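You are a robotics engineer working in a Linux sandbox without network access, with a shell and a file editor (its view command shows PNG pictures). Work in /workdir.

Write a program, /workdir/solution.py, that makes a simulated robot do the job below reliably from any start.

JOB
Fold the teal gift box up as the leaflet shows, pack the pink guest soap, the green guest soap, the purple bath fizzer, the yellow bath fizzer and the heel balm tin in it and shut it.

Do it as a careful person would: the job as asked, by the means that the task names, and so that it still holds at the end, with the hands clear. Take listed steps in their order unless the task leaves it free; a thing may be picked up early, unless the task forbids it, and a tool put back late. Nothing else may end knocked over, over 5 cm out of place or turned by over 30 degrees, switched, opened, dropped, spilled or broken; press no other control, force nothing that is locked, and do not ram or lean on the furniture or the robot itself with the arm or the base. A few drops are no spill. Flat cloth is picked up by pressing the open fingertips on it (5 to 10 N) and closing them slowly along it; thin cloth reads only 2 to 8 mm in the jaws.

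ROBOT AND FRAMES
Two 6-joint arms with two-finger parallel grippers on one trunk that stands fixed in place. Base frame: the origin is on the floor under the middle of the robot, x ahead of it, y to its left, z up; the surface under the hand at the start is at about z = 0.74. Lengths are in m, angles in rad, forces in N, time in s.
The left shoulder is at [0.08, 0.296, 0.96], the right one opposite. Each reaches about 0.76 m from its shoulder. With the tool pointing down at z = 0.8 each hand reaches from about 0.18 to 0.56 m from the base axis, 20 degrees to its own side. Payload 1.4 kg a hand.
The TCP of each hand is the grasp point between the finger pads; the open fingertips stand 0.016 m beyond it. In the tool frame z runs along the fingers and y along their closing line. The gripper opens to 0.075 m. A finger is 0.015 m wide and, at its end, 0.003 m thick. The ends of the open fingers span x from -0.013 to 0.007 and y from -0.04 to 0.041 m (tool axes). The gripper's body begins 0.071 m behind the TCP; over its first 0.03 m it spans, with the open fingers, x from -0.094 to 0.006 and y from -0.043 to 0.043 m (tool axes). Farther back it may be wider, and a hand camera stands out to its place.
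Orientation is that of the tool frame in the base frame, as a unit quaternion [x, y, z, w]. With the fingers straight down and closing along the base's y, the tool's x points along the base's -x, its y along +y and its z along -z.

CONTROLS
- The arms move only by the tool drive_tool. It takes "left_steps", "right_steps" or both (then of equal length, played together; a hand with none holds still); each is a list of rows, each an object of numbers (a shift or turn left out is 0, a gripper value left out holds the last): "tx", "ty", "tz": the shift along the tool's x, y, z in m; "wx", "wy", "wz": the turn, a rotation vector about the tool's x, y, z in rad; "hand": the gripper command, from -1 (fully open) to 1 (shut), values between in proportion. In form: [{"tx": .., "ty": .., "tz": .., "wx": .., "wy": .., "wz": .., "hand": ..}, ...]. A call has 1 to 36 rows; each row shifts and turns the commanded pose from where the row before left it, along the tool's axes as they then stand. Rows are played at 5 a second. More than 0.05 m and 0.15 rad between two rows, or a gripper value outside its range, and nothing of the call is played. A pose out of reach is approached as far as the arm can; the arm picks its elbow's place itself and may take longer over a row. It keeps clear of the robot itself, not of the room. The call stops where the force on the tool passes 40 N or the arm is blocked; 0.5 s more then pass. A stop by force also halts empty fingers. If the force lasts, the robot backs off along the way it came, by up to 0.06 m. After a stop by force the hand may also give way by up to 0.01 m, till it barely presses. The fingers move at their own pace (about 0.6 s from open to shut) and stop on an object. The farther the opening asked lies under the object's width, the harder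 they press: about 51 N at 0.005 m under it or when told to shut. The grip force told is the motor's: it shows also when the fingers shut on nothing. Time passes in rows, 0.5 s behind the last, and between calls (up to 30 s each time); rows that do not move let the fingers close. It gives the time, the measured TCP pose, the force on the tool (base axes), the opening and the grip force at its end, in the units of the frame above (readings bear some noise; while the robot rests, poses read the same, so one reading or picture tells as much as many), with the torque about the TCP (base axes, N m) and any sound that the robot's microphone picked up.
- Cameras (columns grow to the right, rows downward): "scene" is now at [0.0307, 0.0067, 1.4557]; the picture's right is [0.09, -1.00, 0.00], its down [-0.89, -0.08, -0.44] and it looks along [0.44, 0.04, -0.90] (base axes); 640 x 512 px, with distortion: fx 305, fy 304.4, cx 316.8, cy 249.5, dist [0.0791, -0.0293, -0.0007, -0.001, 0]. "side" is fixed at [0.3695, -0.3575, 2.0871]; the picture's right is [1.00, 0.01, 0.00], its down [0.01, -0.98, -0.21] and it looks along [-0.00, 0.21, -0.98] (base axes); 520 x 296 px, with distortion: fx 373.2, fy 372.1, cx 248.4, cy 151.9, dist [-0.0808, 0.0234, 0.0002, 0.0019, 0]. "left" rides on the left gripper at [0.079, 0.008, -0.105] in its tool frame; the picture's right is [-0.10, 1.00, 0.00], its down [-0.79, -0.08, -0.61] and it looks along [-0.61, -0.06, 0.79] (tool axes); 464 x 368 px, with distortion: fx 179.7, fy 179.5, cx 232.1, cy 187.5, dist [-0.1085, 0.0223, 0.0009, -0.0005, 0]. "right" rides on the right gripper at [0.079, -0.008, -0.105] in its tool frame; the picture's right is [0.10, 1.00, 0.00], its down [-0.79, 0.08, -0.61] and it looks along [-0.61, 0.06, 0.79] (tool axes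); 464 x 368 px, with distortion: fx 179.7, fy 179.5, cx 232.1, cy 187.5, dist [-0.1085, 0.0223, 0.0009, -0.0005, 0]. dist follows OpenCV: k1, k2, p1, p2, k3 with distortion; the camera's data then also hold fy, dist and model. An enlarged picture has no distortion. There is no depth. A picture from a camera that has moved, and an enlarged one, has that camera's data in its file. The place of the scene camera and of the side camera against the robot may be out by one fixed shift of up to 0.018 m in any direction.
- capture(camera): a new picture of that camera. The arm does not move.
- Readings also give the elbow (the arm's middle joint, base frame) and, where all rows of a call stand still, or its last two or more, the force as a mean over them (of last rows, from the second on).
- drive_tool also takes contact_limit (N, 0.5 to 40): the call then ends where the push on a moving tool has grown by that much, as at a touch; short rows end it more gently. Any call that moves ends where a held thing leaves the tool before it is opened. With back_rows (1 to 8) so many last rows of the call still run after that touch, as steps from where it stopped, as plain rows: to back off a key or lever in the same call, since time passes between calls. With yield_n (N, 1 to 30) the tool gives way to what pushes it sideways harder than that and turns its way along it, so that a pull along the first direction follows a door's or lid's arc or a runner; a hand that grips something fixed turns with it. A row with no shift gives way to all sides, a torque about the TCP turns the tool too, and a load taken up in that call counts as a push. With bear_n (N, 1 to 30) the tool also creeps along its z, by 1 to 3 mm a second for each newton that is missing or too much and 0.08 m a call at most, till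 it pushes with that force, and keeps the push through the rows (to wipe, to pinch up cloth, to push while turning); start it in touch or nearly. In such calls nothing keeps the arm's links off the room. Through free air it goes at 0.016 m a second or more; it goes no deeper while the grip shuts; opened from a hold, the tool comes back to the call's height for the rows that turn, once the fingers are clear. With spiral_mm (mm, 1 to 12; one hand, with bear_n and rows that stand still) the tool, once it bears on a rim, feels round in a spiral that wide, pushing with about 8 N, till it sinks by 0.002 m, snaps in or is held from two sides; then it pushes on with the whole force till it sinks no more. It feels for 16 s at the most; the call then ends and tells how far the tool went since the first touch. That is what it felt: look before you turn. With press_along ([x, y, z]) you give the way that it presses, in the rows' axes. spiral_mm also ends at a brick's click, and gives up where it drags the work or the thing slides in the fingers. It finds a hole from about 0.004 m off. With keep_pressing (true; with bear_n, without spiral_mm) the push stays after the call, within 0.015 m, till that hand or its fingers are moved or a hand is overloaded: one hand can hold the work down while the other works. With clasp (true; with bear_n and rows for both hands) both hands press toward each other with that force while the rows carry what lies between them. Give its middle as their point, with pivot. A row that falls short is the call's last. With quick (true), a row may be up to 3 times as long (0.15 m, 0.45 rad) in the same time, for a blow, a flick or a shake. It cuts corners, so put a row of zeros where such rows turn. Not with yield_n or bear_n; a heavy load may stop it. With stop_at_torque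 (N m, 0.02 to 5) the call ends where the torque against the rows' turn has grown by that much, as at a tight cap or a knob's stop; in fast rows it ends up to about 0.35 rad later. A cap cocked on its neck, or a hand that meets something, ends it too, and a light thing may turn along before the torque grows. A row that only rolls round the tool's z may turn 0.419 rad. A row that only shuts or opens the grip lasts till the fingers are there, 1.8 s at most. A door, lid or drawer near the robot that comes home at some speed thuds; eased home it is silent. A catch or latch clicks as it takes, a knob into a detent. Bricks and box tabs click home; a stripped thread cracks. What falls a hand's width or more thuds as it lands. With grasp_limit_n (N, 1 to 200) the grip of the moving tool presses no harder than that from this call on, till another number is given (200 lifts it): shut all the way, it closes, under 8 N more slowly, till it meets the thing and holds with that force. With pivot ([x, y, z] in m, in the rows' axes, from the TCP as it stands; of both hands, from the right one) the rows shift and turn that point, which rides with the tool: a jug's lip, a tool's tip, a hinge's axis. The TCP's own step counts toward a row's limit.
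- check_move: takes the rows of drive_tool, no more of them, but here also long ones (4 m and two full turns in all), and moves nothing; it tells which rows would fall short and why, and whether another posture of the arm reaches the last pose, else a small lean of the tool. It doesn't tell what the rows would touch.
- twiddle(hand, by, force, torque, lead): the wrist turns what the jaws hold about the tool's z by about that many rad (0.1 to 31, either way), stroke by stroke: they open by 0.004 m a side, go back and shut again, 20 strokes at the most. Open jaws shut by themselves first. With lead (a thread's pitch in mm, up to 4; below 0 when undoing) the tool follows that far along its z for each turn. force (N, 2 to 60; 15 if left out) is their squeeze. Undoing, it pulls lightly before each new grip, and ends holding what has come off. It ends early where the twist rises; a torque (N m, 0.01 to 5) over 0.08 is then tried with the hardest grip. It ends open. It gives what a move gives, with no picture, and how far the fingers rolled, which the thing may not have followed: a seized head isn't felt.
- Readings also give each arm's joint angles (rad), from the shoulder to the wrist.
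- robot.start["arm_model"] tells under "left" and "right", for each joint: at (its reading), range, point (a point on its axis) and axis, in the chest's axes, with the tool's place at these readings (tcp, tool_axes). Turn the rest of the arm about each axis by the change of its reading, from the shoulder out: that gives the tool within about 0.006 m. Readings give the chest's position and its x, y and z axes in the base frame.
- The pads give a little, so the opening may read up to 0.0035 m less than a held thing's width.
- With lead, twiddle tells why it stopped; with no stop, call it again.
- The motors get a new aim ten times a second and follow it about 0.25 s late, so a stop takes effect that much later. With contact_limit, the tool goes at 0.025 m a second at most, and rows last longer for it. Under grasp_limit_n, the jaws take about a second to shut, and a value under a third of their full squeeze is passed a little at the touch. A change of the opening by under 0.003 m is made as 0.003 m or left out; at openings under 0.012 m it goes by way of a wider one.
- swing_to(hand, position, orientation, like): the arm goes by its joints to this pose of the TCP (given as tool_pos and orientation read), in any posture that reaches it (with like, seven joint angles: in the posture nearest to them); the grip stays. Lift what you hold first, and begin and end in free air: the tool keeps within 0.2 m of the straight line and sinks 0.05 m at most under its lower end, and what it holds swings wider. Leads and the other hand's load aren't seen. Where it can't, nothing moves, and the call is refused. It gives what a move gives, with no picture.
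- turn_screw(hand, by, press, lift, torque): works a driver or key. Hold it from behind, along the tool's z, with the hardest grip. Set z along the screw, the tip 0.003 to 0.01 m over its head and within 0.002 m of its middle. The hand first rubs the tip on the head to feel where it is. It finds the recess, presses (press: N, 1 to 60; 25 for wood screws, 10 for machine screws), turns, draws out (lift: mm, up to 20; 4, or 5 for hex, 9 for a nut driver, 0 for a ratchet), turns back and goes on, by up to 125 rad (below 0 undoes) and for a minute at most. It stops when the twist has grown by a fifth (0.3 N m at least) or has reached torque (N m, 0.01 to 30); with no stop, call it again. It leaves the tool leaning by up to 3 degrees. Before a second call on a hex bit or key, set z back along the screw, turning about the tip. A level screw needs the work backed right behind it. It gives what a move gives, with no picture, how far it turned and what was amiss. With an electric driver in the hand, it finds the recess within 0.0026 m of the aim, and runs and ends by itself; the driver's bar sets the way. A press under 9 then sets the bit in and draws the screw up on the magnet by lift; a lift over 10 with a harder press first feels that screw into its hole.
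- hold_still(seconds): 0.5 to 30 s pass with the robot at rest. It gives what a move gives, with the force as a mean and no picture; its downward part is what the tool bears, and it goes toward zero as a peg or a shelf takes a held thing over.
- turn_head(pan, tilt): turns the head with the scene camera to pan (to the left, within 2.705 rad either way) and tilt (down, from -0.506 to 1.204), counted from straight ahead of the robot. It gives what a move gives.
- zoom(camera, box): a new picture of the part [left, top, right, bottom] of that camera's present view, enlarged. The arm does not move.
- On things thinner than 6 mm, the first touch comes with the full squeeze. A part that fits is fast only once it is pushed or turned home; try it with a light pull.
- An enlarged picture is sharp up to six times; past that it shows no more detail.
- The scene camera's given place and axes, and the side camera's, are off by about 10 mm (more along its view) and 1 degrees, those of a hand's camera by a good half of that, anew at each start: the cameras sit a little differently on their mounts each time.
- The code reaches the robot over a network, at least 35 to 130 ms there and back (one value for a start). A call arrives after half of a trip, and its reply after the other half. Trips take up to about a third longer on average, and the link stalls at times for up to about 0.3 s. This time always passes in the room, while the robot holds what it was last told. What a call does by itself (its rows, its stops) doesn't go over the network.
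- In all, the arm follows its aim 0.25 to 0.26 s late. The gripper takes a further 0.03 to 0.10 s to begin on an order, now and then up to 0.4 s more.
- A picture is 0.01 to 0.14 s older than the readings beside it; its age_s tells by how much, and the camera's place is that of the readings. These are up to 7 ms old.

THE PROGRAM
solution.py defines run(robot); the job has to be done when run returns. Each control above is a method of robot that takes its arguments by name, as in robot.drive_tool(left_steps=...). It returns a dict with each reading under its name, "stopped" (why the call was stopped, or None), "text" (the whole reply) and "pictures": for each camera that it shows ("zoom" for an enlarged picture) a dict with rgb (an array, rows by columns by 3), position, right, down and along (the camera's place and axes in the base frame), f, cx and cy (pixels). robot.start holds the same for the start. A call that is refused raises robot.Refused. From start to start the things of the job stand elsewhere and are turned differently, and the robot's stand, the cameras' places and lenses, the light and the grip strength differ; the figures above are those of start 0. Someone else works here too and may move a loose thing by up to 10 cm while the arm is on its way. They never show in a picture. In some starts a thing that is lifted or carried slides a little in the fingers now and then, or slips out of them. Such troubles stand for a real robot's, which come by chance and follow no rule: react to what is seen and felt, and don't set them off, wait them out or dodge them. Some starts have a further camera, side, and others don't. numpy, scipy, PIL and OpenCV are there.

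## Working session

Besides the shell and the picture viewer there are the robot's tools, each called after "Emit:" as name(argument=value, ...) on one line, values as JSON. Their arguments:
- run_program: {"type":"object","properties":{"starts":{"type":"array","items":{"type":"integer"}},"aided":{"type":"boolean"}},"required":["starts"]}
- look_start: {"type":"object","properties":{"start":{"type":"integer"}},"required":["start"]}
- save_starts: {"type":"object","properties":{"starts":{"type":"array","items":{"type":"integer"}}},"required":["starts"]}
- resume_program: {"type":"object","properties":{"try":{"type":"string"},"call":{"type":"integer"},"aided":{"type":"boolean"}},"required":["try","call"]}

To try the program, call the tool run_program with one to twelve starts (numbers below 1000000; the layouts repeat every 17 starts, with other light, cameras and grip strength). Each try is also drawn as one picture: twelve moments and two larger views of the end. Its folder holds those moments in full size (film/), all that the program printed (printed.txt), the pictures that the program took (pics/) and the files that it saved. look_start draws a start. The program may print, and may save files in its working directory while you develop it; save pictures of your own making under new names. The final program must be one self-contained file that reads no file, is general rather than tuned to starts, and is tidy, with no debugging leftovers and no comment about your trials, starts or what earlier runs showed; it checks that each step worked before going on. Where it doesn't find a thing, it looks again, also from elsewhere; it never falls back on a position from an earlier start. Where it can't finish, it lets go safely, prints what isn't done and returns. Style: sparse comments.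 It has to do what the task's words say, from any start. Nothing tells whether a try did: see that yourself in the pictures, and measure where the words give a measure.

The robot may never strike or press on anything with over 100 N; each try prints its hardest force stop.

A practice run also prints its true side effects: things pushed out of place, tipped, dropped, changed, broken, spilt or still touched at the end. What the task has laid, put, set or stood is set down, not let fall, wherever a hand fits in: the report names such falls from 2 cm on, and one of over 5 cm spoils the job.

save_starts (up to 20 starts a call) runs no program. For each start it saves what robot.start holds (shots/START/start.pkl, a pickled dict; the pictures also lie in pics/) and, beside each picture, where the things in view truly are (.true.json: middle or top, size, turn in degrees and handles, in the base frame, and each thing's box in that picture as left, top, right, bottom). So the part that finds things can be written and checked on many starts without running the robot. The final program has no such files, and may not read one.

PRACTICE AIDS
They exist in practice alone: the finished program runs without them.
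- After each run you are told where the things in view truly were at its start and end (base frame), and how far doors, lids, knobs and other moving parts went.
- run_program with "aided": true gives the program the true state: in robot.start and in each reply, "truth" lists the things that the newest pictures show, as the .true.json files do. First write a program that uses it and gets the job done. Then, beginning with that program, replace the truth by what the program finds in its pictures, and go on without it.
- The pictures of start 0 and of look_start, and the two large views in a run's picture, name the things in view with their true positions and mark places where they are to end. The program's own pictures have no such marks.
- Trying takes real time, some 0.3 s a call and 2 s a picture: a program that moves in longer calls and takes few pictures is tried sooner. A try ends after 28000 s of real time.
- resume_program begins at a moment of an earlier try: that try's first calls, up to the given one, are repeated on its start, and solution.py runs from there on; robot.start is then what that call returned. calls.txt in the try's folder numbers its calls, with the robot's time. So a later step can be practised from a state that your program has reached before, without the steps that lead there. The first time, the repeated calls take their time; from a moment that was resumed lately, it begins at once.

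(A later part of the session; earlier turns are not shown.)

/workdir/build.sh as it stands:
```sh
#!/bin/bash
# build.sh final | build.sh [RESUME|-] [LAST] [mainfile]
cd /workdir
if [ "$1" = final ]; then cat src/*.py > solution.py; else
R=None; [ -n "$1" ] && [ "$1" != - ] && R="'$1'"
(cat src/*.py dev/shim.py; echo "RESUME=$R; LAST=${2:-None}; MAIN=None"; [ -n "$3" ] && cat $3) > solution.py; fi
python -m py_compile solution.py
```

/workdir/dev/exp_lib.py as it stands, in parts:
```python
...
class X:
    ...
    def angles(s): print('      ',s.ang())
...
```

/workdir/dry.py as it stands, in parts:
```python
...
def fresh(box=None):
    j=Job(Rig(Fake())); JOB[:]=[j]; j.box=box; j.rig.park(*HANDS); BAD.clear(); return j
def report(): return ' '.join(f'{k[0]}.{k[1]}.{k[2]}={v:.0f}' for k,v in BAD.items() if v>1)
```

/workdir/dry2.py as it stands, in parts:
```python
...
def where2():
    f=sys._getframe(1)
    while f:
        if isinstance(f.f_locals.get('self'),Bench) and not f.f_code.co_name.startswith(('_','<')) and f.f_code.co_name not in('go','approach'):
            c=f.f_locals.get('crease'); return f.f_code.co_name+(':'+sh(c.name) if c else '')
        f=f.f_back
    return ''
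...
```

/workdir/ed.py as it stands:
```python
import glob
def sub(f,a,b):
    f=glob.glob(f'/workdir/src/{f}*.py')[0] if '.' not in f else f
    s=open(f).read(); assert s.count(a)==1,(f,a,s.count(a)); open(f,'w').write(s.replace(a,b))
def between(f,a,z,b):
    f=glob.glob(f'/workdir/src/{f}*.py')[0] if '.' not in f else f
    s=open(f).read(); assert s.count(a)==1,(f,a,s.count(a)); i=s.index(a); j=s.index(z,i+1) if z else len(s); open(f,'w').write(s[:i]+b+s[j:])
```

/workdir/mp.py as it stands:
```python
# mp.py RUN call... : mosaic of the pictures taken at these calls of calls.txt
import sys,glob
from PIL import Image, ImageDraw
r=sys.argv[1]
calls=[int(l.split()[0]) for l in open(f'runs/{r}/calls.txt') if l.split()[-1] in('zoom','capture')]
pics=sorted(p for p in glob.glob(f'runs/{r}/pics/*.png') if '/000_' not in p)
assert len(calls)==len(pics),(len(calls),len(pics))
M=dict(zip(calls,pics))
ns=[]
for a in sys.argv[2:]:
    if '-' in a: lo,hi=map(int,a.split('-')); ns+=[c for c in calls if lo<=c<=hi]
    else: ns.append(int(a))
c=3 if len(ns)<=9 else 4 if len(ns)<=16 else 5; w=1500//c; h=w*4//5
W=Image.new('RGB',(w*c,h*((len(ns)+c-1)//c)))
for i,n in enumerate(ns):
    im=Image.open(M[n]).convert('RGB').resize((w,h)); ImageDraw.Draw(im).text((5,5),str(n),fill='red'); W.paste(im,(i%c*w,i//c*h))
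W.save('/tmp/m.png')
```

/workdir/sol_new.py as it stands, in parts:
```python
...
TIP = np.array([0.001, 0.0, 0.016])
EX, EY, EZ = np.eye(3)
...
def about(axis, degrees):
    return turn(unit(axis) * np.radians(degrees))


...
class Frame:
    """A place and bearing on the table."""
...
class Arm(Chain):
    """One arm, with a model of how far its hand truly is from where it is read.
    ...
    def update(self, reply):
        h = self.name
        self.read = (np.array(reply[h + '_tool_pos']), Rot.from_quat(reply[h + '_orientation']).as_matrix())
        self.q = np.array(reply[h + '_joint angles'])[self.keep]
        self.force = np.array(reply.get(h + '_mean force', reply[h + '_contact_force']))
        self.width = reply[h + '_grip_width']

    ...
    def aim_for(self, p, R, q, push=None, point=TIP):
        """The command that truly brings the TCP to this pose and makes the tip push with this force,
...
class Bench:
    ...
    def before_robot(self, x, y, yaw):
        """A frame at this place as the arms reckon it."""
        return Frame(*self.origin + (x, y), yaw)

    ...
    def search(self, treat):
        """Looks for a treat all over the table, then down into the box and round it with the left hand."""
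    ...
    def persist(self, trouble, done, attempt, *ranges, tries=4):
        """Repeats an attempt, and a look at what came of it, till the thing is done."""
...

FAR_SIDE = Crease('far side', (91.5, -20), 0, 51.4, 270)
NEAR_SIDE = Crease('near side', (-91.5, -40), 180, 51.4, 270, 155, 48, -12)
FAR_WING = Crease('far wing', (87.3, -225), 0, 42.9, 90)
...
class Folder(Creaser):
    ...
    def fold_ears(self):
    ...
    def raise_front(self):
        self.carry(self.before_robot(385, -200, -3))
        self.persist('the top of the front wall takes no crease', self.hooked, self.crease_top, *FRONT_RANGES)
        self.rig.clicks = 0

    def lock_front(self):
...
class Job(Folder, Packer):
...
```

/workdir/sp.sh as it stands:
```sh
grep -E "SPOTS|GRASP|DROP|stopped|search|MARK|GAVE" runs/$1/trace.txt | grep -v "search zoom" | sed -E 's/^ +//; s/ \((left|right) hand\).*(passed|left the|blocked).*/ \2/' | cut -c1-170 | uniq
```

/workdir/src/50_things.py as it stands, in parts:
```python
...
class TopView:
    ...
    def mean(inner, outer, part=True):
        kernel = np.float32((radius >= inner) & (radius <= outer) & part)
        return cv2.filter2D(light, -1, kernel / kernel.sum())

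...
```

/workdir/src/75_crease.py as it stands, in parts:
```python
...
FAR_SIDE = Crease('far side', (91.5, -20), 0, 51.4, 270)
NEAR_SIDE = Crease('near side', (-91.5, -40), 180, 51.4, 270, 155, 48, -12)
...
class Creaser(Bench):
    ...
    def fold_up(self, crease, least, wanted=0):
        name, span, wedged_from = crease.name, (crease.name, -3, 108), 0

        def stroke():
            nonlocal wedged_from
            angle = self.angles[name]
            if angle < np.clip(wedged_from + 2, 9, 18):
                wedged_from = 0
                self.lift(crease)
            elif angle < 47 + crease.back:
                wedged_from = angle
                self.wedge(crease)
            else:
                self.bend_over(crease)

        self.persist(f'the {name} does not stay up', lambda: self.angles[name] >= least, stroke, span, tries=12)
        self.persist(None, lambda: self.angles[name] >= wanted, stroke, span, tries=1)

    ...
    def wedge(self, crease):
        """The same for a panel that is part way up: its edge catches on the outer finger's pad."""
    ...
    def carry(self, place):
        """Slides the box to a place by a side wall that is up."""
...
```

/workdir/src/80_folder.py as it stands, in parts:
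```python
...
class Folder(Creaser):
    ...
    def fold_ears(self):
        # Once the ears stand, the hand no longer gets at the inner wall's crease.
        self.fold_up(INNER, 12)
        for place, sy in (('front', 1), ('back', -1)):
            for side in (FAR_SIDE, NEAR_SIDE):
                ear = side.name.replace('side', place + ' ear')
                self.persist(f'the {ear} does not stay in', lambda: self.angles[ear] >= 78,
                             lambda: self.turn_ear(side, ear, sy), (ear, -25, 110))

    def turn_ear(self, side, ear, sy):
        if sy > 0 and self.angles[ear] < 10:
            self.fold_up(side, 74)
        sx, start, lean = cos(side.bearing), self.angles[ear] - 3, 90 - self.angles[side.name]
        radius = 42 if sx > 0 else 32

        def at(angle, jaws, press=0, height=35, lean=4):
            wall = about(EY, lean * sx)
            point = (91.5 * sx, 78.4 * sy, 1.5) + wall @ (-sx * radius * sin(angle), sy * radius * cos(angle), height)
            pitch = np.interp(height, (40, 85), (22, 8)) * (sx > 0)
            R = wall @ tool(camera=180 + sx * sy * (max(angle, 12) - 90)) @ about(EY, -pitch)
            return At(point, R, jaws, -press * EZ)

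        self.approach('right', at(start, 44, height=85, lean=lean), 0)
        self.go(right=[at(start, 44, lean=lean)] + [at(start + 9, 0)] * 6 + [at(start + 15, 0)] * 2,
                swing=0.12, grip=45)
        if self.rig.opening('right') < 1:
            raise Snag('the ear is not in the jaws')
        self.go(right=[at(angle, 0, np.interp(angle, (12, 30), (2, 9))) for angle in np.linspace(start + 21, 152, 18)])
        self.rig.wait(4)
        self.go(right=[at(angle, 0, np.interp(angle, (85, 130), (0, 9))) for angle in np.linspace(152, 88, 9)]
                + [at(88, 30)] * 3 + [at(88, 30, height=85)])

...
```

```bash
cd /workdir; cat > sl_stat.py <<'E'
import glob,re,numpy as np
R=[]
for f in sorted(glob.glob('runs/*/trace.txt')):
    if int(f.split('/')[1][:3])<99: continue
    op=0
    for l in open(f):
        if re.match(r'#\d+ slide ',l): op=1
        elif op and l.strip().startswith('fit'):
            m=re.search(r'moved\[\s*(\S+)\s+(\S+)\s+(\S+?)\s*\]',l); x,y,a=map(float,m.groups()); R.append((x,y,a,np.hypot(x,y)+150*abs(np.radians(a)))); op=0
R=np.array(R); print(len(R),R.mean(0),np.percentile(R[:,3],[50,75,90,95,99,100]))
E
python sl_stat.py
cat > d3.py <<'E'
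from dry2 import *
LE={}
def aim_tip(self, point, R, q, push, finger):
    for lean in (*range(0, 32, 2), 0):
        S = about(np.cross(point - self.shoulder, EZ), lean) @ R
        aim, there, miss = self.aim_for(point - S @ TIP, S, q, push, TIP + finger / 1000 * EY)
        if miss < 0.001: break
    k=where2()+self.name[0]
    if lean and k[:4] not in('appr',) and point[2]<0.80: LE[k]=max(LE.get(k,0),lean)
    return aim, there
Arm.aim_tip=aim_tip
Job.carry=lambda s,*a:None
for x in (365,385,395,405,415,425):
    j=fresh(Frame(x,-200,-3)); j.angles.update({'near side':82,'far side':82}); LE.clear()
    j.fold_ears(); j.raise_front(); j.lock_front(); print(x,LE,report(),flush=True)
E
./build.sh; FINAL=1 python d3.py
```

```text
255 [3.62862745 0.03921569 0.09960784 6.63814984] [ 6.02632537  7.85669104 10.03206405 11.87100055 18.31078751 24.17056236]
365 {} 
385 {'turn_earr': 2} 
395 {'turn_earr': 4} 
405 {'turn_earr': 6} 
415 {'turn_earr': 8, 'crease_topl': 2} 
425 {'turn_earr': 10, 'crease_topl': 2, 'seat_tabsr': 2} 
```

```bash
cd /workdir; python - <<'E'
from ed import *
between('80','        for place, sy in ((\'front\', 1), (\'back\', -1)):\n','    def turn_ear','''        for side, (place, sy) in product((FAR_SIDE, NEAR_SIDE), (('front', 1), ('back', -1))):
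            ear = side.name.replace('side', place + ' ear')
            self.persist(f'the {ear} does not stay in', lambda: self.angles[ear] >= 78,
                         lambda: self.turn_ear(side, ear, sy), (ear, -25, 110))

''')
sub('80','''            self.fold_up(side, 74)
        sx,''','''            self.fold_up(side, 74)
        # The hand bears on the side wall, so the near one must be well back from the table's edge.
        self.carry(self.before_robot(380 if side is FAR_SIDE else 410, -200, -3))
        sx,''')
sub('75','''        name, span, wedged_from = crease.name, (crease.name, -3, 108), 0

        def stroke():
            nonlocal wedged_from
            angle = self.angles[name]
''','''        name, span, wedged_from, felt = crease.name, (crease.name, -3, 108), 0, 0

        def stroke():
            nonlocal wedged_from, felt
            # A panel that faces the scene camera looks much the same from 20 to 45 degrees.
            if crease.bearing == 0 and 15 < self.angles[name] < felt:
                self.angles[name] = felt
            angle, felt = self.angles[name], 0
''')
sub('75','''                self.wedge(crease)
''','''                self.wedge(crease)
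                felt = min(self.angles[name], 40)
''')
E
sed -n '/def fold_up/,/def most_roll/p' src/75_crease.py; sed -n '/def fold_ears/,/radius = 42/p' src/80_folder.py
```

```text
    def fold_up(self, crease, least, wanted=0):
        name, span, wedged_from, felt = crease.name, (crease.name, -3, 108), 0, 0

        def stroke():
            nonlocal wedged_from, felt
            # A panel that faces the scene camera looks much the same from 20 to 45 degrees.
            if crease.bearing == 0 and 15 < self.angles[name] < felt:
                self.angles[name] = felt
            angle, felt = self.angles[name], 0
            if angle < np.clip(wedged_from + 2, 9, 18):
                wedged_from = 0
                self.lift(crease)
            elif angle < 47 + crease.back:
                wedged_from = angle
                self.wedge(crease)
                felt = min(self.angles[name], 40)
            else:
                self.bend_over(crease)

        self.persist(f'the {name} does not stay up', lambda: self.angles[name] >= least, stroke, span, tries=12)
        self.persist(None, lambda: self.angles[name] >= wanted, stroke, span, tries=1)

    def most_roll(self, most, waypoint):
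    def fold_ears(self):
        # Once the ears stand, the hand no longer gets at the inner wall's crease.
        self.fold_up(INNER, 12)
        for side, (place, sy) in product((FAR_SIDE, NEAR_SIDE), (('front', 1), ('back', -1))):
            ear = side.name.replace('side', place + ' ear')
            self.persist(f'the {ear} does not stay in', lambda: self.angles[ear] >= 78,
                         lambda: self.turn_ear(side, ear, sy), (ear, -25, 110))

    def turn_ear(self, side, ear, sy):
        if sy > 0 and self.angles[ear] < 10:
            self.fold_up(side, 74)
        # The hand bears on the side wall, so the near one must be well back from the table's edge.
        self.carry(self.before_robot(380 if side is FAR_SIDE else 410, -200, -3))
        sx, start, lean = cos(side.bearing), self.angles[ear] - 3, 90 - self.angles[side.name]
        radius = 42 if sx > 0 else 32
```

```bash
cd /workdir; cat dev/m_drop.py; for s in 326 1033 1010; do echo "== $s"; bash sp.sh 122_start$s | sed -n '/MARK 8/,$p' | cut -c1-200; done
```

```text
TIN,PURPLE,YELLOW,GREEN,PINK=TREATS
def survey(j):
    j.rig.park('left',height=95); j.find_treats()
@wrap(Bench,'find_treats')
def _(old,s,*a):
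    try: old(s,*a)
    finally:
        b=tbox(); out=[]
        for t in TREATS:
            T=D['truth'].get(t.name); sp=s.spots.get(t)
            if T and b and sp: out.append(f"{t.name[:3]} {I(s.box.local(ROOM.world(sp.at))[:2])}@{sp.yaw-s.box.yaw:.0f}{'' if getattr(sp,'flat',1) else 'E'}/{I(b.local(np.array(T['centre'])))}t{T.get('tilt')}")
        tr('   SPOTS',' | '.join(out))
@wrap(Packer,'grasp')
def _(old,s,treat,spot):
    at,lean=old(s,treat,spot); x=-at.turn[:,0]
    tr(f"   GRASP {treat.name[:3]} bearing {np.degrees(np.arctan2(x[1],x[0])):.0f} lean {lean} jaws {at.jaws} aside {np.linalg.norm(at.point[:2]-spot.at[:2]):.0f} at {I(s.box.local(ROOM.world(spot.at))[:2])}")
    return at,lean
def move(j,treat,hold,lean,xy,b2,lean2,z,z0=8.5):
    rig=j.rig; survey(j); spot=j.spots[treat]
    b,size=(hold,treat.width) if treat.width==treat.length else (spot.yaw+hold,treat.length if hold%180 else treat.width)
    at=At(spot.at+z0*EZ,tool(b,lean,b+180),size+20)
    rig.travel(ROOM,'left',at.shifted(30*EZ)); rig.settle('left')
    rig.go(ROOM,left=[at]*2+[at._replace(jaws=0)]*7,pace=10,grip=12)
    rig.go(ROOM,left=[at._replace(jaws=0).shifted(80*EZ)])
    to=At(np.r_[xy,z],tool(b2,lean2,b2+180),0); m=(b+b2)/2
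    j.go(left=[At(np.r_[xy,100],tool(m,15,m+180),0),to.shifted(70*EZ),to.shifted(20*EZ)]); rig.settle('left')
    free=to._replace(jaws=size+10)
    j.go(left=[to]*3+[free]*4+[free.backed(20),free.backed(30).shifted(60*EZ)],pace=10)
def on_edge(j,treat,xy,b2=-90,via=None):
    if treat.width!=treat.length:
        survey(j); here=j.box.local(ROOM.world(j.spots[treat].at))[:2]
        move(j,treat,0,15,here,-25,15,9)
        move(j,treat,90,-32,xy,b2,45,19,11)
    else: move(j,treat,65,-32,xy,b2,45,21,11)
def finish(j):
    mark(8); j.pack(); mark(9); j.shut_lid(); j.put_tray_back(); j.rig.park(*HANDS)
DROPPED=set(); RNG=[]
@wrap(Packer,'put')
def _(old,s,treat,size,lean):
    if treat in DROPPED: return old(s,treat,size,lean)
    DROPPED.add(treat); rng=RNG[0]
    rig,bearing=s.rig,-30 if treat.width==treat.length else -90*(size==treat.length)
    at=At(np.r_[treat.place,7.5],tool(bearing,max(lean,treat.lean-8),bearing+180),0)
    start=At(s.box.local(rig.goals['left'].point),s.box.R.T@rig.goals['left'].turn,0)
    low=start.shifted(35*EZ); wall=low.shifted(-max(low.point[1]-135,0)*EY); up=wall.shifted(35*EZ); top=at.shifted(70*EZ)
    def mix(a,b,t): return At(a.point+t*(b.point-a.point),a.turn@turn(t*rotvec(a.turn.T@b.turn)),0)
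    if rng.random()<0.25:
        t=rng.random(); way=[low,mix(low,wall,t),wall._replace(jaws=size+12)]
    else:
        y=rng.uniform(35,125); t=float(np.clip((up.point[1]-y)/(up.point[1]-top.point[1]),0,1))
        way=[low,wall,up,mix(up,top,t),mix(up,top,min(t+0.12,1))._replace(jaws=size+12)]
    tr('   DROP',treat.name[:3],I(way[-2].point))
    s.go(left=way+way[-1:]*3,pace=20)
    raise Snag('test drop')
def MAIN(j):
    RNG.append(np.random.default_rng(int(1e4*abs(sum(j.rig.robot.start['right_tool_pos'])))))
    for k,(name,step) in enumerate(j.steps()):
        j.work_through(step); mark(k+1)
    j.rig.park(*HANDS)
open('/workdir/dev/m_drop.py').read()
== 326
MARK 8 448 t 903.6
SPOTS hee -92,213@-1/-94,211,13t0 | pur 65,270@26/63,270,13t0 | yel -7,180@-1/-10,180,13t0 | gre -16,263@8/-19,261,13t0 | pin 74,188@8/71,188,13t0
GRASP hee bearing -45 lean 26 jaws 62 aside 0 at -92,213
GRASP hee bearing -45 lean 26 jaws 62 aside 0 at -96,214
DROP hee -34,66,78
SPOTS hee -16,12@-91/-16,12,12t180 | pur 65,270@21/63,270,13t0 | yel -8,180@-1/-10,180,13t0 | gre -16,263@9/-19,261,13t0 | pin 74,188@8/71,188,13t0
GRASP hee bearing -30 lean 26 jaws 62 aside 0 at -16,12
GRASP hee bearing -30 lean 26 jaws 62 aside 0 at -16,14
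SPOTS hee 49,-28@-46/49,-27,12t180 | pur 66,270@26/63,270,13t0 | yel -7,180@-1/-10,180,13t0 | gre -16,263@8/-19,261,13t0 | pin 74,188@8/71,188,13t0
GRASP pur bearing -30 lean 18 jaws 60 aside 0 at 66,270
GRASP pur bearing -30 lean 18 jaws 60 aside 0 at 64,270
DROP pur 55,113,78
SPOTS hee 49,-28@-46/49,-27,12t180 | pur 54,112@-1/54,113,9t0 | yel -8,180@-1/-10,180,13t0 | gre -16,263@8/-19,261,13t0 | pin 74,188@9/71,188,13t0
GRASP pur bearing -90 lean 18 jaws 60 aside 0 at 54,112
GRASP pur bearing -90 lean 18 jaws 60 aside 0 at 53,112
SPOTS hee 48,-27@-46/49,-27,12t180 | pur 2,-36@-1/2,-35,12t0 | yel -8,180@-1/-10,180,13t0 | gre -16,263@8/-19,261,13t0 | pin 74,188@8/71,188,13t0
GRASP yel bearing -30 lean 18 jaws 60 aside 0 at -8,180
GRASP yel bearing -30 lean 18 jaws 60 aside 0 at -10,181
DROP yel -23,83,78
SPOTS hee 48,-27@-46/49,-27,12t180 | pur 2,-35@-1/2,-35,12t0 | yel 2,80@-1/-24,79,63t1 | gre -16,264@8/-19,261,13t0 | pin 74,189@8/71,188,13t0
GRASP yel bearing -90 lean 18 jaws 60 aside 5 at 2,80
SPOTS hee 49,-27@-46/49,-28,12t180 | pur 2,-36@-1/1,-36,12t0 | yel -2,77@-1/-26,77,63t1 | gre -15,265@8/-14,262,13t0 | pin 75,190@8/74,188,13t0
GRASP yel bearing -90 lean -2 jaws 60 aside 5 at -2,77
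SPOTS hee 49,-27@-1/49,-28,12t180 | pur 2,-35@-1/1,-36,12t0 | yel -4,78@-1/-29,78,63t1 | gre -13,265@8/-14,262,13t0 | pin 77,190@8/74,188,13t0
GRASP yel bearing -90 lean -2 jaws 60 aside 5 at -4,78
SPOTS hee 48,-26@-46/48,-28,12t180 | pur 1,-35@-1/-1,-35,12t0 | yel -1,77@-1/-26,76,63t4 | gre -18,265@8/-18,262,13t0 | pin 71,190@8/70,188,13t0
GRASP gre bearing 9 lean 22 jaws 56 aside 0 at -18,265
GRASP gre bearing 9 lean 22 jaws 56 aside 0 at -21,266
DROP gre 31,38,78
SPOTS hee 48,-28@-91/48,-28,12t180 | pur 1,-35@-1/-1,-35,12t0 | yel -21,55@-1E/-24,54,23t90 | gre 38,33@-1/37,33,12t0 | pin 72,189@8/70,188,13t0
GRASP gre bearing -0 lean 22 jaws 56 aside 0 at 38,33
GRASP gre bearing -0 lean 22 jaws 56 aside 0 at 40,35
SPOTS hee 48,-28@-91/48,-28,12t180 | pur 1,-36@-1/-1,-35,12t0 | yel -22,55@-1E/-24,54,23t90 | gre 33,28@-1/33,28,12t0 | pin 72,189@8/70,188,13t0
GRASP pin bearing 9 lean 18 jaws 56 aside 0 at 72,189
GRASP pin bearing 9 lean 18 jaws 56 aside 0 at 72,191
DROP pin -3,61,78
SPOTS hee 48,-28@-46/48,-28,12t180 | pur 1,-36@-1/-1,-35,12t0 | yel -44,56@4E/-46,56,23t90 | gre 33,28@-1/33,28,12t0 | pin -31,25@10/-42,26,30t53
GRASP pin bearing -79 lean 18 jaws 74 aside 0 at -31,25
SPOTS hee 48,-28@-46/48,-28,12t180 | pur 1,-36@-1/-1,-35,12t0 | yel -44,56@-1E/-46,56,23t90 | gre 33,28@-1/33,28,12t0 | pin -32,25@11/-42,26,30t53
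GRASP pin bearing -78 lean 18 jaws 74 aside 0 at -32,25
SPOTS hee 48,-28@-26/48,-29,12t180 | pur 1,-36@0/0,-36,12t0 | yel -42,59@0E/-44,60,23t90 | gre 28,27@12/28,27,12t0 | pin -47,25@2/-49,25,12t0
GRASP yel bearing -90 lean -2 jaws 60 aside 0 at -42,59
SPOTS hee 48,-28@-18/48,-29,12t180 | pur 1,-36@0/0,-36,12t0 | yel -42,60@0E/-44,60,23t90 | gre 28,27@12/28,27,12t0 | pin -47,25@3/-49,25,12t0
GRASP yel bearing -90 lean -2 jaws 60 aside 0 at -42,60
SPOTS hee 47,-28@0/48,-29,12t180 | pur 0,-36@0/0,-36,12t0 | yel -48,-25@55E/-49,-25,23t90 | gre 28,27@11/28,27,12t0 | pin -47,25@6/-48,25,12t0
MARK 9 653 t 1308.4
MARK 10 698 t 1393.3
MARK 11 700 t 1394.8
== 1033
MARK 8 439 t 872.1
SPOTS hee 29,214@-1/27,215,13t0 | pur -135,177@-1/-136,175,13t0 | yel -48,257@-91/-53,256,13t0 | gre -52,175@-1/-54,174,13t0 | pin -132,260@1/-135,257,13t0
GRASP hee bearing -30 lean 26 jaws 62 aside 0 at 29,214
SPOTS hee -0,267@-1/-2,266,13t0 | pur -134,178@-1/-136,175,13t0 | yel -48,257@-91/-53,256,13t0 | gre -52,175@1/-54,174,13t0 | pin -131,261@-1/-135,257,13t0
GRASP hee bearing -15 lean 26 jaws 62 aside 0 at -0,267
GRASP hee bearing -15 lean 26 jaws 62 aside 0 at -1,266
DROP hee -1,200,43
SPOTS hee -5,201@-1/-7,200,13t0 | pur -135,177@-1/-137,174,13t0 | yel -49,256@-91/-53,255,13t0 | gre -52,175@-1/-55,173,13t0 | pin -132,260@-1/-135,256,13t0
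GRASP hee bearing -0 lean 26 jaws 62 aside 0 at -5,201
GRASP hee bearing -0 lean 26 jaws 62 aside 0 at -8,203
SPOTS hee 52,-27@-1/52,-26,12t0 | pur -134,178@-1/-137,174,13t0 | yel -49,256@-91/-53,255,13t0 | gre -52,175@1/-55,173,13t0 | pin -131,260@-1/-135,256,13t0
GRASP pur bearing -60 lean 18 jaws 60 aside 0 at -134,178
GRASP pur bearing -75 lean 18 jaws 60 aside 0 at -137,177
DROP pur -72,54,78
SPOTS hee 52,-27@-1/52,-26,12t0 | pur -4,46@-1/-5,46,12t180 | yel -49,256@-91/-53,255,13t0 | gre -53,174@1/-55,173,13t0 | pin -131,259@-1/-135,256,13t0
GRASP pur bearing -90 lean 10 jaws 60 aside 0 at -4,46
SPOTS hee 52,-27@-1/52,-26,12t0 | pur -3,45@44/-5,46,12t180 | yel -50,256@-91/-53,255,13t0 | gre -53,174@-1/-55,173,13t0 | pin -133,259@-1/-135,256,13t0
GRASP pur bearing -90 lean 10 jaws 60 aside 0 at -3,45
SPOTS hee 52,-27@-1/52,-26,12t0 | pur 3,-36@-1/2,-35,12t180 | yel -49,256@-91/-53,255,13t0 | gre -53,174@-1/-55,173,13t0 | pin -133,259@2/-135,256,13t0
GRASP yel bearing -30 lean 18 jaws 60 aside 0 at -49,256
GRASP yel bearing -30 lean 18 jaws 60 aside 0 at -51,255
DROP yel -50,43,78
SPOTS hee 52,-27@-1/52,-26,12t0 | pur 3,-36@-1/2,-35,12t180 | yel -48,39@-1/-48,39,12t0 | gre -53,174@-1/-55,173,13t0 | pin -132,259@-1/-135,256,13t0
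GRASP yel bearing -45 lean -6 jaws 60 aside 0 at -48,39
GRASP yel bearing -45 lean -2 jaws 60 aside 5 at -49,38
SPOTS hee 52,-27@-1/52,-26,12t0 | pur 2,-36@-46/2,-35,12t180 | yel -54,-23@-15/-53,-23,12t0 | gre -53,174@-1/-55,173,13t0 | pin -133,259@-1/-135,256,13t0
GRASP gre bearing -0 lean 22 jaws 56 aside 0 at -53,174
DROP gre -53,167,43
SPOTS hee 52,-27@-1/52,-26,12t0 | pur 3,-36@-1/2,-35,12t180 | yel -54,-23@-17/-53,-23,12t0 | gre -55,170@-1/-56,169,13t0 | pin -133,259@-1/-135,256,13t0
GRASP gre bearing -0 lean 22 jaws 56 aside 0 at -55,170
SPOTS hee 52,-27@-1/52,-26,12t0 | pur 2,-36@-46/2,-35,12t180 | yel -54,-23@-15/-53,-23,12t0 | gre 35,29@-1/35,29,12t0 | pin -132,259@-1/-135,256,13t0
GRASP pin bearing -0 lean -6 jaws 56 aside 0 at -132,259
GRASP pin bearing -0 lean -6 jaws 56 aside 0 at -136,258
DROP pin -56,50,78
SPOTS hee 52,-27@-1/52,-26,12t0 | pur 2,-36@-27/1,-35,12t180 | yel -54,-23@-91/-54,-23,12t0 | gre 35,29@-1/34,29,12t0 | pin -46,46@1/-49,45,12t0
GRASP pin bearing 2 lean 18 jaws 56 aside 0 at -46,46
GRASP pin bearing -0 lean 18 jaws 56 aside 0 at -42,47
SPOTS hee 51,-27@1/52,-26,12t0 | pur 2,-36@1/1,-35,12t180 | yel -53,-23@-89/-54,-23,12t0 | gre 34,28@1/35,29,12t0 | pin -42,23@1/-43,24,12t0
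MARK 9 608 t 1190.2
MARK 10 655 t 1277.0
MARK 11 657 t 1278.5
== 1010
MARK 8 419 t 845.3
SPOTS hee 174,276@-1/169,276,13t0 | pur 12,233@44/8,231,13t0 | yel 94,316@38/89,315,13t0 | gre 94,234@3/90,233,13t0 | pin 9,317@3/7,313,13t0
GRASP hee bearing -30 lean 26 jaws 62 aside 0 at 174,276
DROP hee 107,48,78
SPOTS hee 148,44@-1/148,46,9t180 | pur 12,233@44/8,231,13t0 | yel 93,317@44/89,315,13t0 | gre 94,234@3/90,233,13t0 | pin 9,317@1/7,313,13t0
GRASP hee bearing -30 lean 30 jaws 62 aside 0 at 148,44
GRASP hee bearing -30 lean 30 jaws 62 aside 0 at 148,46
SPOTS hee 54,-29@-1/53,-28,12t180 | pur 11,233@-1/8,231,13t0 | yel 92,317@56/89,315,13t0 | gre 94,234@3/90,233,13t0 | pin 10,317@2/7,313,13t0
GRASP pur bearing -30 lean 18 jaws 60 aside 0 at 11,233
GRASP pur bearing -30 lean 18 jaws 60 aside 0 at 10,232
DROP pur 8,99,78
SPOTS hee 54,-28@-1/53,-26,12t180 | pur 12,112@-1/10,111,9t0 | yel 94,317@44/88,317,13t0 | gre 93,235@4/90,235,13t0 | pin 11,318@1/7,315,13t0
GRASP pur bearing -90 lean 18 jaws 60 aside 0 at 12,112
GRASP pur bearing -90 lean 18 jaws 60 aside 0 at 10,111
SPOTS hee 54,-27@-46/53,-26,12t180 | pur 5,-37@-1/4,-37,12t0 | yel 94,317@34/88,317,13t0 | gre 93,235@3/90,235,13t0 | pin 11,318@3/7,315,13t0
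GRASP yel bearing -30 lean 18 jaws 60 aside 0 at 94,317
GRASP yel bearing -30 lean 18 jaws 60 aside 0 at 92,317
DROP yel 4,36,78
SPOTS hee 55,-28@-91/53,-26,12t180 | pur 5,-37@-1/4,-37,12t0 | yel 3,37@-1/1,37,12t0 | gre 94,235@3/90,235,13t0 | pin 11,318@2/7,315,13t0
GRASP yel bearing -90 lean 18 jaws 60 aside 0 at 3,37
SPOTS hee 55,-28@-91/53,-26,12t180 | pur 5,-37@-1/4,-37,12t0 | yel 3,37@-1/1,37,12t0 | gre 94,235@3/90,235,13t0 | pin 11,318@2/7,315,13t0
GRASP yel bearing -90 lean 18 jaws 60 aside 0 at 3,37
SPOTS hee 54,-27@-1/53,-26,12t180 | pur 4,-37@-1/4,-37,12t0 | yel -46,-27@-1/-47,-27,12t0 | gre 93,235@3/90,235,13t0 | pin 10,319@3/7,315,13t0
GRASP gre bearing 3 lean 22 jaws 56 aside 0 at 93,235
GRASP gre bearing 4 lean 22 jaws 56 aside 0 at 94,236
DROP gre 72,95,78
SPOTS hee 54,-27@-46/53,-26,12t180 | pur 4,-37@-1/4,-37,12t0 | yel -46,-27@-1/-47,-27,12t0 | gre 61,120@5/61,120,9t180 | pin 10,319@3/7,315,13t0
GRASP gre bearing 6 lean 22 jaws 56 aside 0 at 61,120
GRASP gre bearing 6 lean 22 jaws 56 aside 0 at 61,121
SPOTS hee 54,-26@1/53,-26,12t180 | pur 4,-36@1/3,-36,12t0 | yel -46,-26@1/-47,-26,12t0 | gre 37,37@1/35,36,12t180 | pin 2,327@4/1,322,13t0
GRASP pin bearing 4 lean 18 jaws 56 aside 0 at 2,327
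GRASP pin bearing 4 lean 18 jaws 56 aside 0 at -1,325
DROP pin -30,49,78
SPOTS hee 54,-26@-44/53,-26,12t180 | pur 4,-36@1/3,-36,12t0 | yel -46,-26@1/-47,-26,12t0 | gre 35,37@1/35,36,12t180 | pin -24,50@1/-28,49,12t0
GRASP pin bearing -0 lean 18 jaws 56 aside 0 at -24,50
GRASP pin bearing -1 lean 18 jaws 56 aside 0 at -22,49
SPOTS hee 55,-25@2/53,-25,12t180 | pur 4,-34@-43/4,-35,12t0 | yel -46,-24@2/-47,-24,12t0 | gre 36,38@2/35,38,12t180 | pin -24,50@2/-27,49,12t0
GRASP pin bearing -0 lean 18 jaws 56 aside 0 at -24,50
GRASP pin bearing -0 lean 18 jaws 56 aside 0 at -21,49
SPOTS hee -15,33@3/54,-24,12t180 | pur 4,-35@-42/3,-34,12t0 | yel -47,-25@3/-46,-24,12t0 | gre 37,38@3/36,37,12t180 | pin -22,35@1/-22,34,12t0
GRASP hee bearing -0 lean 26 jaws 62 aside 0 at -15,33
SPOTS hee -15,33@3/54,-24,12t180 | pur 4,-35@-42/3,-34,12t0 | yel -47,-25@3/-46,-24,12t0 | gre 37,38@3/36,37,12t180 | pin -22,35@1/-22,34,12t0
GRASP hee bearing -0 lean 26 jaws 62 aside 0 at -15,33
SPOTS hee -15,31@3/54,-24,12t180 | pur 3,-35@-23/3,-34,12t0 | yel -47,-25@3/-46,-24,12t0 | gre 37,38@3/35,38,12t180 | pin -22,32@3/-22,32,12t0
GRASP pin bearing -0 lean 18 jaws 56 aside 0 at -22,32
GRASP pin bearing -0 lean 18 jaws 56 aside 0 at -19,32
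SPOTS hee 54,-24@3/54,-24,12t180 | pur 3,-35@-23/3,-34,12t0 | yel -47,-25@3/-46,-24,12t0 | gre 36,38@3/35,38,12t180 | pin -38,28@-0/-38,27,12t0
GRASP hee bearing -15 lean 30 jaws 62 aside 0 at 54,-24
GRASP hee bearing -30 lean 26 jaws 62 aside 0 at 49,-23
SPOTS hee -30,27@3/54,-27,12t180 | pur 3,-34@-42/3,-34,12t0 | yel -47,-25@3/-46,-24,12t0 | gre 36,38@3/35,38,12t180 | pin -38,28@-0/-38,27,12t0
GRASP hee bearing -0 lean 26 jaws 62 aside 5 at -30,27
SPOTS hee 54,-28@3/54,-27,12t180 | pur 3,-35@-23/3,-34,12t0 | yel -47,-25@3/-46,-24,12t0 | gre 36,38@3/35,38,12t180 | pin -38,28@-0/-38,27,12t0
GRASP hee bearing -15 lean 30 jaws 62 aside 0 at 54,-28
GRASP hee bearing -30 lean 26 jaws 62 aside 0 at 51,-26
SPOTS hee -30,27@3/53,-28,12t180 | pur 3,-35@-23/3,-34,12t0 | yel -47,-25@3/-46,-24,12t0 | gre 36,38@3/35,38,12t180 | pin -38,28@-1/-38,27,12t0
GRASP hee bearing -0 lean 26 jaws 62 aside 5 at -30,27
SPOTS hee -30,25@3/53,-28,12t180 | pur 3,-35@-23/3,-34,12t0 | yel -47,-24@3/-46,-24,12t0 | gre 36,38@3/35,38,12t180 | pin -38,25@3/-38,24,12t0
GRASP hee bearing 15 lean 26 jaws 62 aside 0 at -30,25
SPOTS hee 53,-29@-42/53,-28,12t180 | pur 4,-34@-42/3,-34,12t0 | yel -47,-25@3/-46,-24,12t0 | gre 36,38@3/35,38,12t180 | pin -38,21@18/-38,21,12t0
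GRASP hee bearing -30 lean 26 jaws 62 aside 5 at 53,-29
GRASP hee bearing -30 lean 26 jaws 62 aside 0 at 50,-25
SPOTS hee 53,-27@3/53,-26,12t180 | pur 3,-34@-42/3,-34,12t0 | yel -47,-25@3/-46,-24,12t0 | gre 36,38@3/35,38,12t180 | pin -38,21@18/-38,21,12t0
MARK 9 716 t 1436.8
MARK 10 764 t 1526.2
MARK 11 766 t 1527.7
```

```bash
cd /workdir; for s in 339 349 1013; do echo "== $s"; bash sp.sh 122_start$s | sed -n '/MARK 8/,$p' | cut -c1-170 | tail -22; done
```

```text
== 339
GRASP pin bearing -0 lean 14 jaws 56 aside 0 at -86,270
DROP pin -66,93,78
SPOTS hee 43,-24@-1/43,-23,12t0 | pur 0,-36@-1/-1,-35,12t0 | yel -45,-29@-91/-46,-30,12t0 | gre 59,45@2E/49,45,21t90 | pin -61,122@2/-61,120,9t180
GRASP pin bearing 3 lean 18 jaws 56 aside 0 at -61,122
GRASP pin bearing -0 lean 18 jaws 56 aside 0 at -59,125
SPOTS hee 44,-22@4/43,-22,12t0 | pur 0,-34@4/-1,-34,12t0 | yel -45,-28@-86/-47,-28,12t0 | gre 59,46@2E/49,45,21t90 | pin -44,42@4/-46,40,12t180
GRASP pin bearing -0 lean 18 jaws 56 aside 0 at -44,42
GRASP pin bearing -0 lean 18 jaws 56 aside 0 at -37,45
SPOTS hee 44,-22@4/42,-22,12t0 | pur -0,-34@4/-2,-34,12t0 | yel -45,-27@-86/-48,-28,12t0
#649 search  l -2,40,129 e=1,0,-1 F=-2,2,-0 w=74.6/0  
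#650 search hold_still   
#651 search capture   
#652 search  l -143,460,198 e=3,-0,-2 F=-0,-1,-1 w=30.4/0  
#653 search  l -26,180,128 e=-1,2,-2 F=2,-1,1 w=74.9/0  
#654 search hold_still   
#655 search capture   
#656 search  l -143,461,197 e=3,0,-3 F=-1,1,-1 w=30.4/0  
#657 search  l -36,340,130 e=1,2,-0 F=-0,-0,-0 w=74.9/0  
#658 search hold_still   
#659 search capture   
#660 search  l -143,459,196 e=3,-1,-4 F=-0,0,0 w=30.4/0  
GAVE UP Stuck('the pink guest soap is not in sight')
== 349
SPOTS hee 46,-27@-5/46,-26,12t0 | pur -0,-35@-8/-3,-33,12t0 | yel -43,-26@-5/-44,-26,12t0 | pin 19,36@-7E/11,37,35t90
GRASP pin bearing -92 lean 14 jaws 74 aside 0 at 19,36
SPOTS hee 46,-27@-5/46,-26,12t0 | pur -0,-35@-5/-3,-33,12t0 | yel -43,-27@-5/-44,-26,12t0 | pin 19,36@-5E/11,37,35t90
GRASP pin bearing -90 lean 18 jaws 74 aside 0 at 19,36
SPOTS hee 45,-26@-4/46,-26,12t0 | pur -1,-35@-7/-3,-34,12t0 | yel -45,-26@-4/-44,-27,12t0 | gre 63,24@-4/62,24,12t0
GRASP gre bearing -0 lean 22 jaws 56 aside 0 at 63,24
GRASP gre bearing -0 lean 22 jaws 56 aside 0 at 65,24
SPOTS hee 44,-28@-4/45,-27,12t0 | pur -1,-35@-9/-3,-34,12t0 | yel -45,-26@-4/-44,-27,12t0 | gre 34,24@-4/33,24,12t0
#689 search  l 2,37,133 e=-1,-3,3 F=-4,5,-0 w=74.9/0  
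#690 search hold_still   
#691 search capture   
#692 search  l -87,416,200 e=-0,-4,-0 F=-0,-0,-1 w=30.4/0  
GRASP pin bearing -84 lean 18 jaws 56 aside 0 at -44,15
SPOTS hee 44,-28@-4/45,-27,12t0 | pur -1,-34@-4/-3,-34,12t0 | yel -45,-26@-4/-44,-27,12t0 | gre 33,24@-1/33,24,12t0
#710 search  l 3,35,133 e=0,-5,3 F=-2,2,-1 w=74.5/0  
#711 search hold_still   
#712 search capture   
#713 search  l -87,415,201 e=-0,-5,1 F=-0,-0,-0 w=29.7/0  
GRASP pin bearing -84 lean 18 jaws 56 aside 0 at -44,16
SPOTS hee 44,-28@-4/45,-27,12t0 | pur -1,-34@-4/-3,-34,12t0 | yel -44,-26@-4/-44,-27,12t0 | gre 33,24@-1/33,24,12t0 | pin -40,23@-4E/-46,23,30t90
MARK 9 732 t 1366.1
GAVE UP Stuck('the lid does not stay shut')
== 1013
GRASP gre bearing 4 lean 22 jaws 56 aside 0 at 62,31
SPOTS pur -5,-32@-1/-7,-31,12t0 | yel -50,-26@-1/-50,-26,12t0 | gre 28,29@2/27,29,12t180 | pin -11,232@4/-14,230,13t0
GRASP pin bearing 5 lean 18 jaws 56 aside 0 at -11,232
GRASP pin bearing 6 lean 18 jaws 56 aside 0 at -14,233
DROP pin -29,61,78
SPOTS pur -5,-31@-1/-7,-31,12t0 | yel -50,-25@-1/-50,-26,12t0 | gre 30,29@2/27,29,12t180 | pin -27,24@-1/-29,23,12t180
GRASP pin bearing -0 lean 18 jaws 56 aside 0 at -27,24
GRASP pin bearing 2 lean 18 jaws 56 aside 0 at -23,27
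SPOTS pur -5,-31@-1/-7,-31,12t0 | yel -50,-26@-1/-50,-26,12t0 | gre 28,28@2/27,29,12t180 | pin -40,29@1/-40,27,12t180
#635 search  l 2,42,133 e=1,2,3 F=-2,1,-1 w=75.0/0  
#636 search hold_still   
#637 search capture   
#638 search  l -83,456,201 e=4,2,1 F=-1,0,-0 w=30.2/0  
#639 search  l 8,164,131 e=-0,3,1 F=-2,1,0 w=75.0/0  
#640 search hold_still   
#641 search capture   
#642 search  l -85,452,202 e=3,-2,2 F=0,-0,-1 w=30.0/0  
#643 search  l 14,323,135 e=3,1,5 F=-0,1,2 w=74.8/0  
#644 search hold_still   
#645 search capture   
#646 search  l -84,454,202 e=4,0,2 F=-1,-1,-0 w=30.1/0  
GAVE UP Stuck('the heel balm tin is not in sight')
```

```bash
cd /workdir; sed -n '/at -44,42/,/#641/p' runs/122_start339/trace.txt | cut -c1-190; python mp.py 122_start339 622-641 2>&1 | tail -1
```

```text
   GRASP pin bearing -0 lean 18 jaws 56 aside 0 at -44,42
#628 pick  l -44,43,75 e=0,2,6 F=-1,0,8 w=56.2/1  
#629 pick  l -42,45,75 e=2,3,7 F=-3,3,2 w=56.2/0  
#630 pick  l -43,45,75 e=1,3,7 F=-1,0,2 w=56.2/0  
#631 pick hold_still   
#632 pick capture   
   GRASP pin bearing -0 lean 18 jaws 56 aside 0 at -37,45
#633 pick  l -38,42,68 e=-1,-3,37 F=-3,1,14 w=56.2/1 inner=86 top=93 
#634 pick  l -38,42,67 e=-1,-3,37 F=-6,5,14 w=56.2/1  
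#635 pick  l -38,42,68 e=-1,-3,37 F=-4,3,13 w=56.2/0  
#636 pick  l -21,35,66 e=16,-10,58 F=-5,3,20 w=0.0/38 [400,-115,-5 t0] ns=90 
#637 release  l -28,39,123 e=2,3,-7 F=2,-3,-0 w=16.1/0  
#638 review  l -145,460,198 e=2,0,-2 F=-1,0,-1 w=29.9/0  
#639 look zoom   
   fit 412,-120,-4 moved[ 0.4 -0.2  0.2] err[ 0.8 -0.3  0.2] mis=0.000 d=0.4 fbe88 nbe88 fw95 nw102 flap57 back38 lid4
#640 find_treats zoom   
   SPOTS hee 44,-22@4/42,-22,12t0 | pur -0,-34@4/-2,-34,12t0 | yel -45,-27@-86/-48,-28,12t0
#641 search zoom   
```

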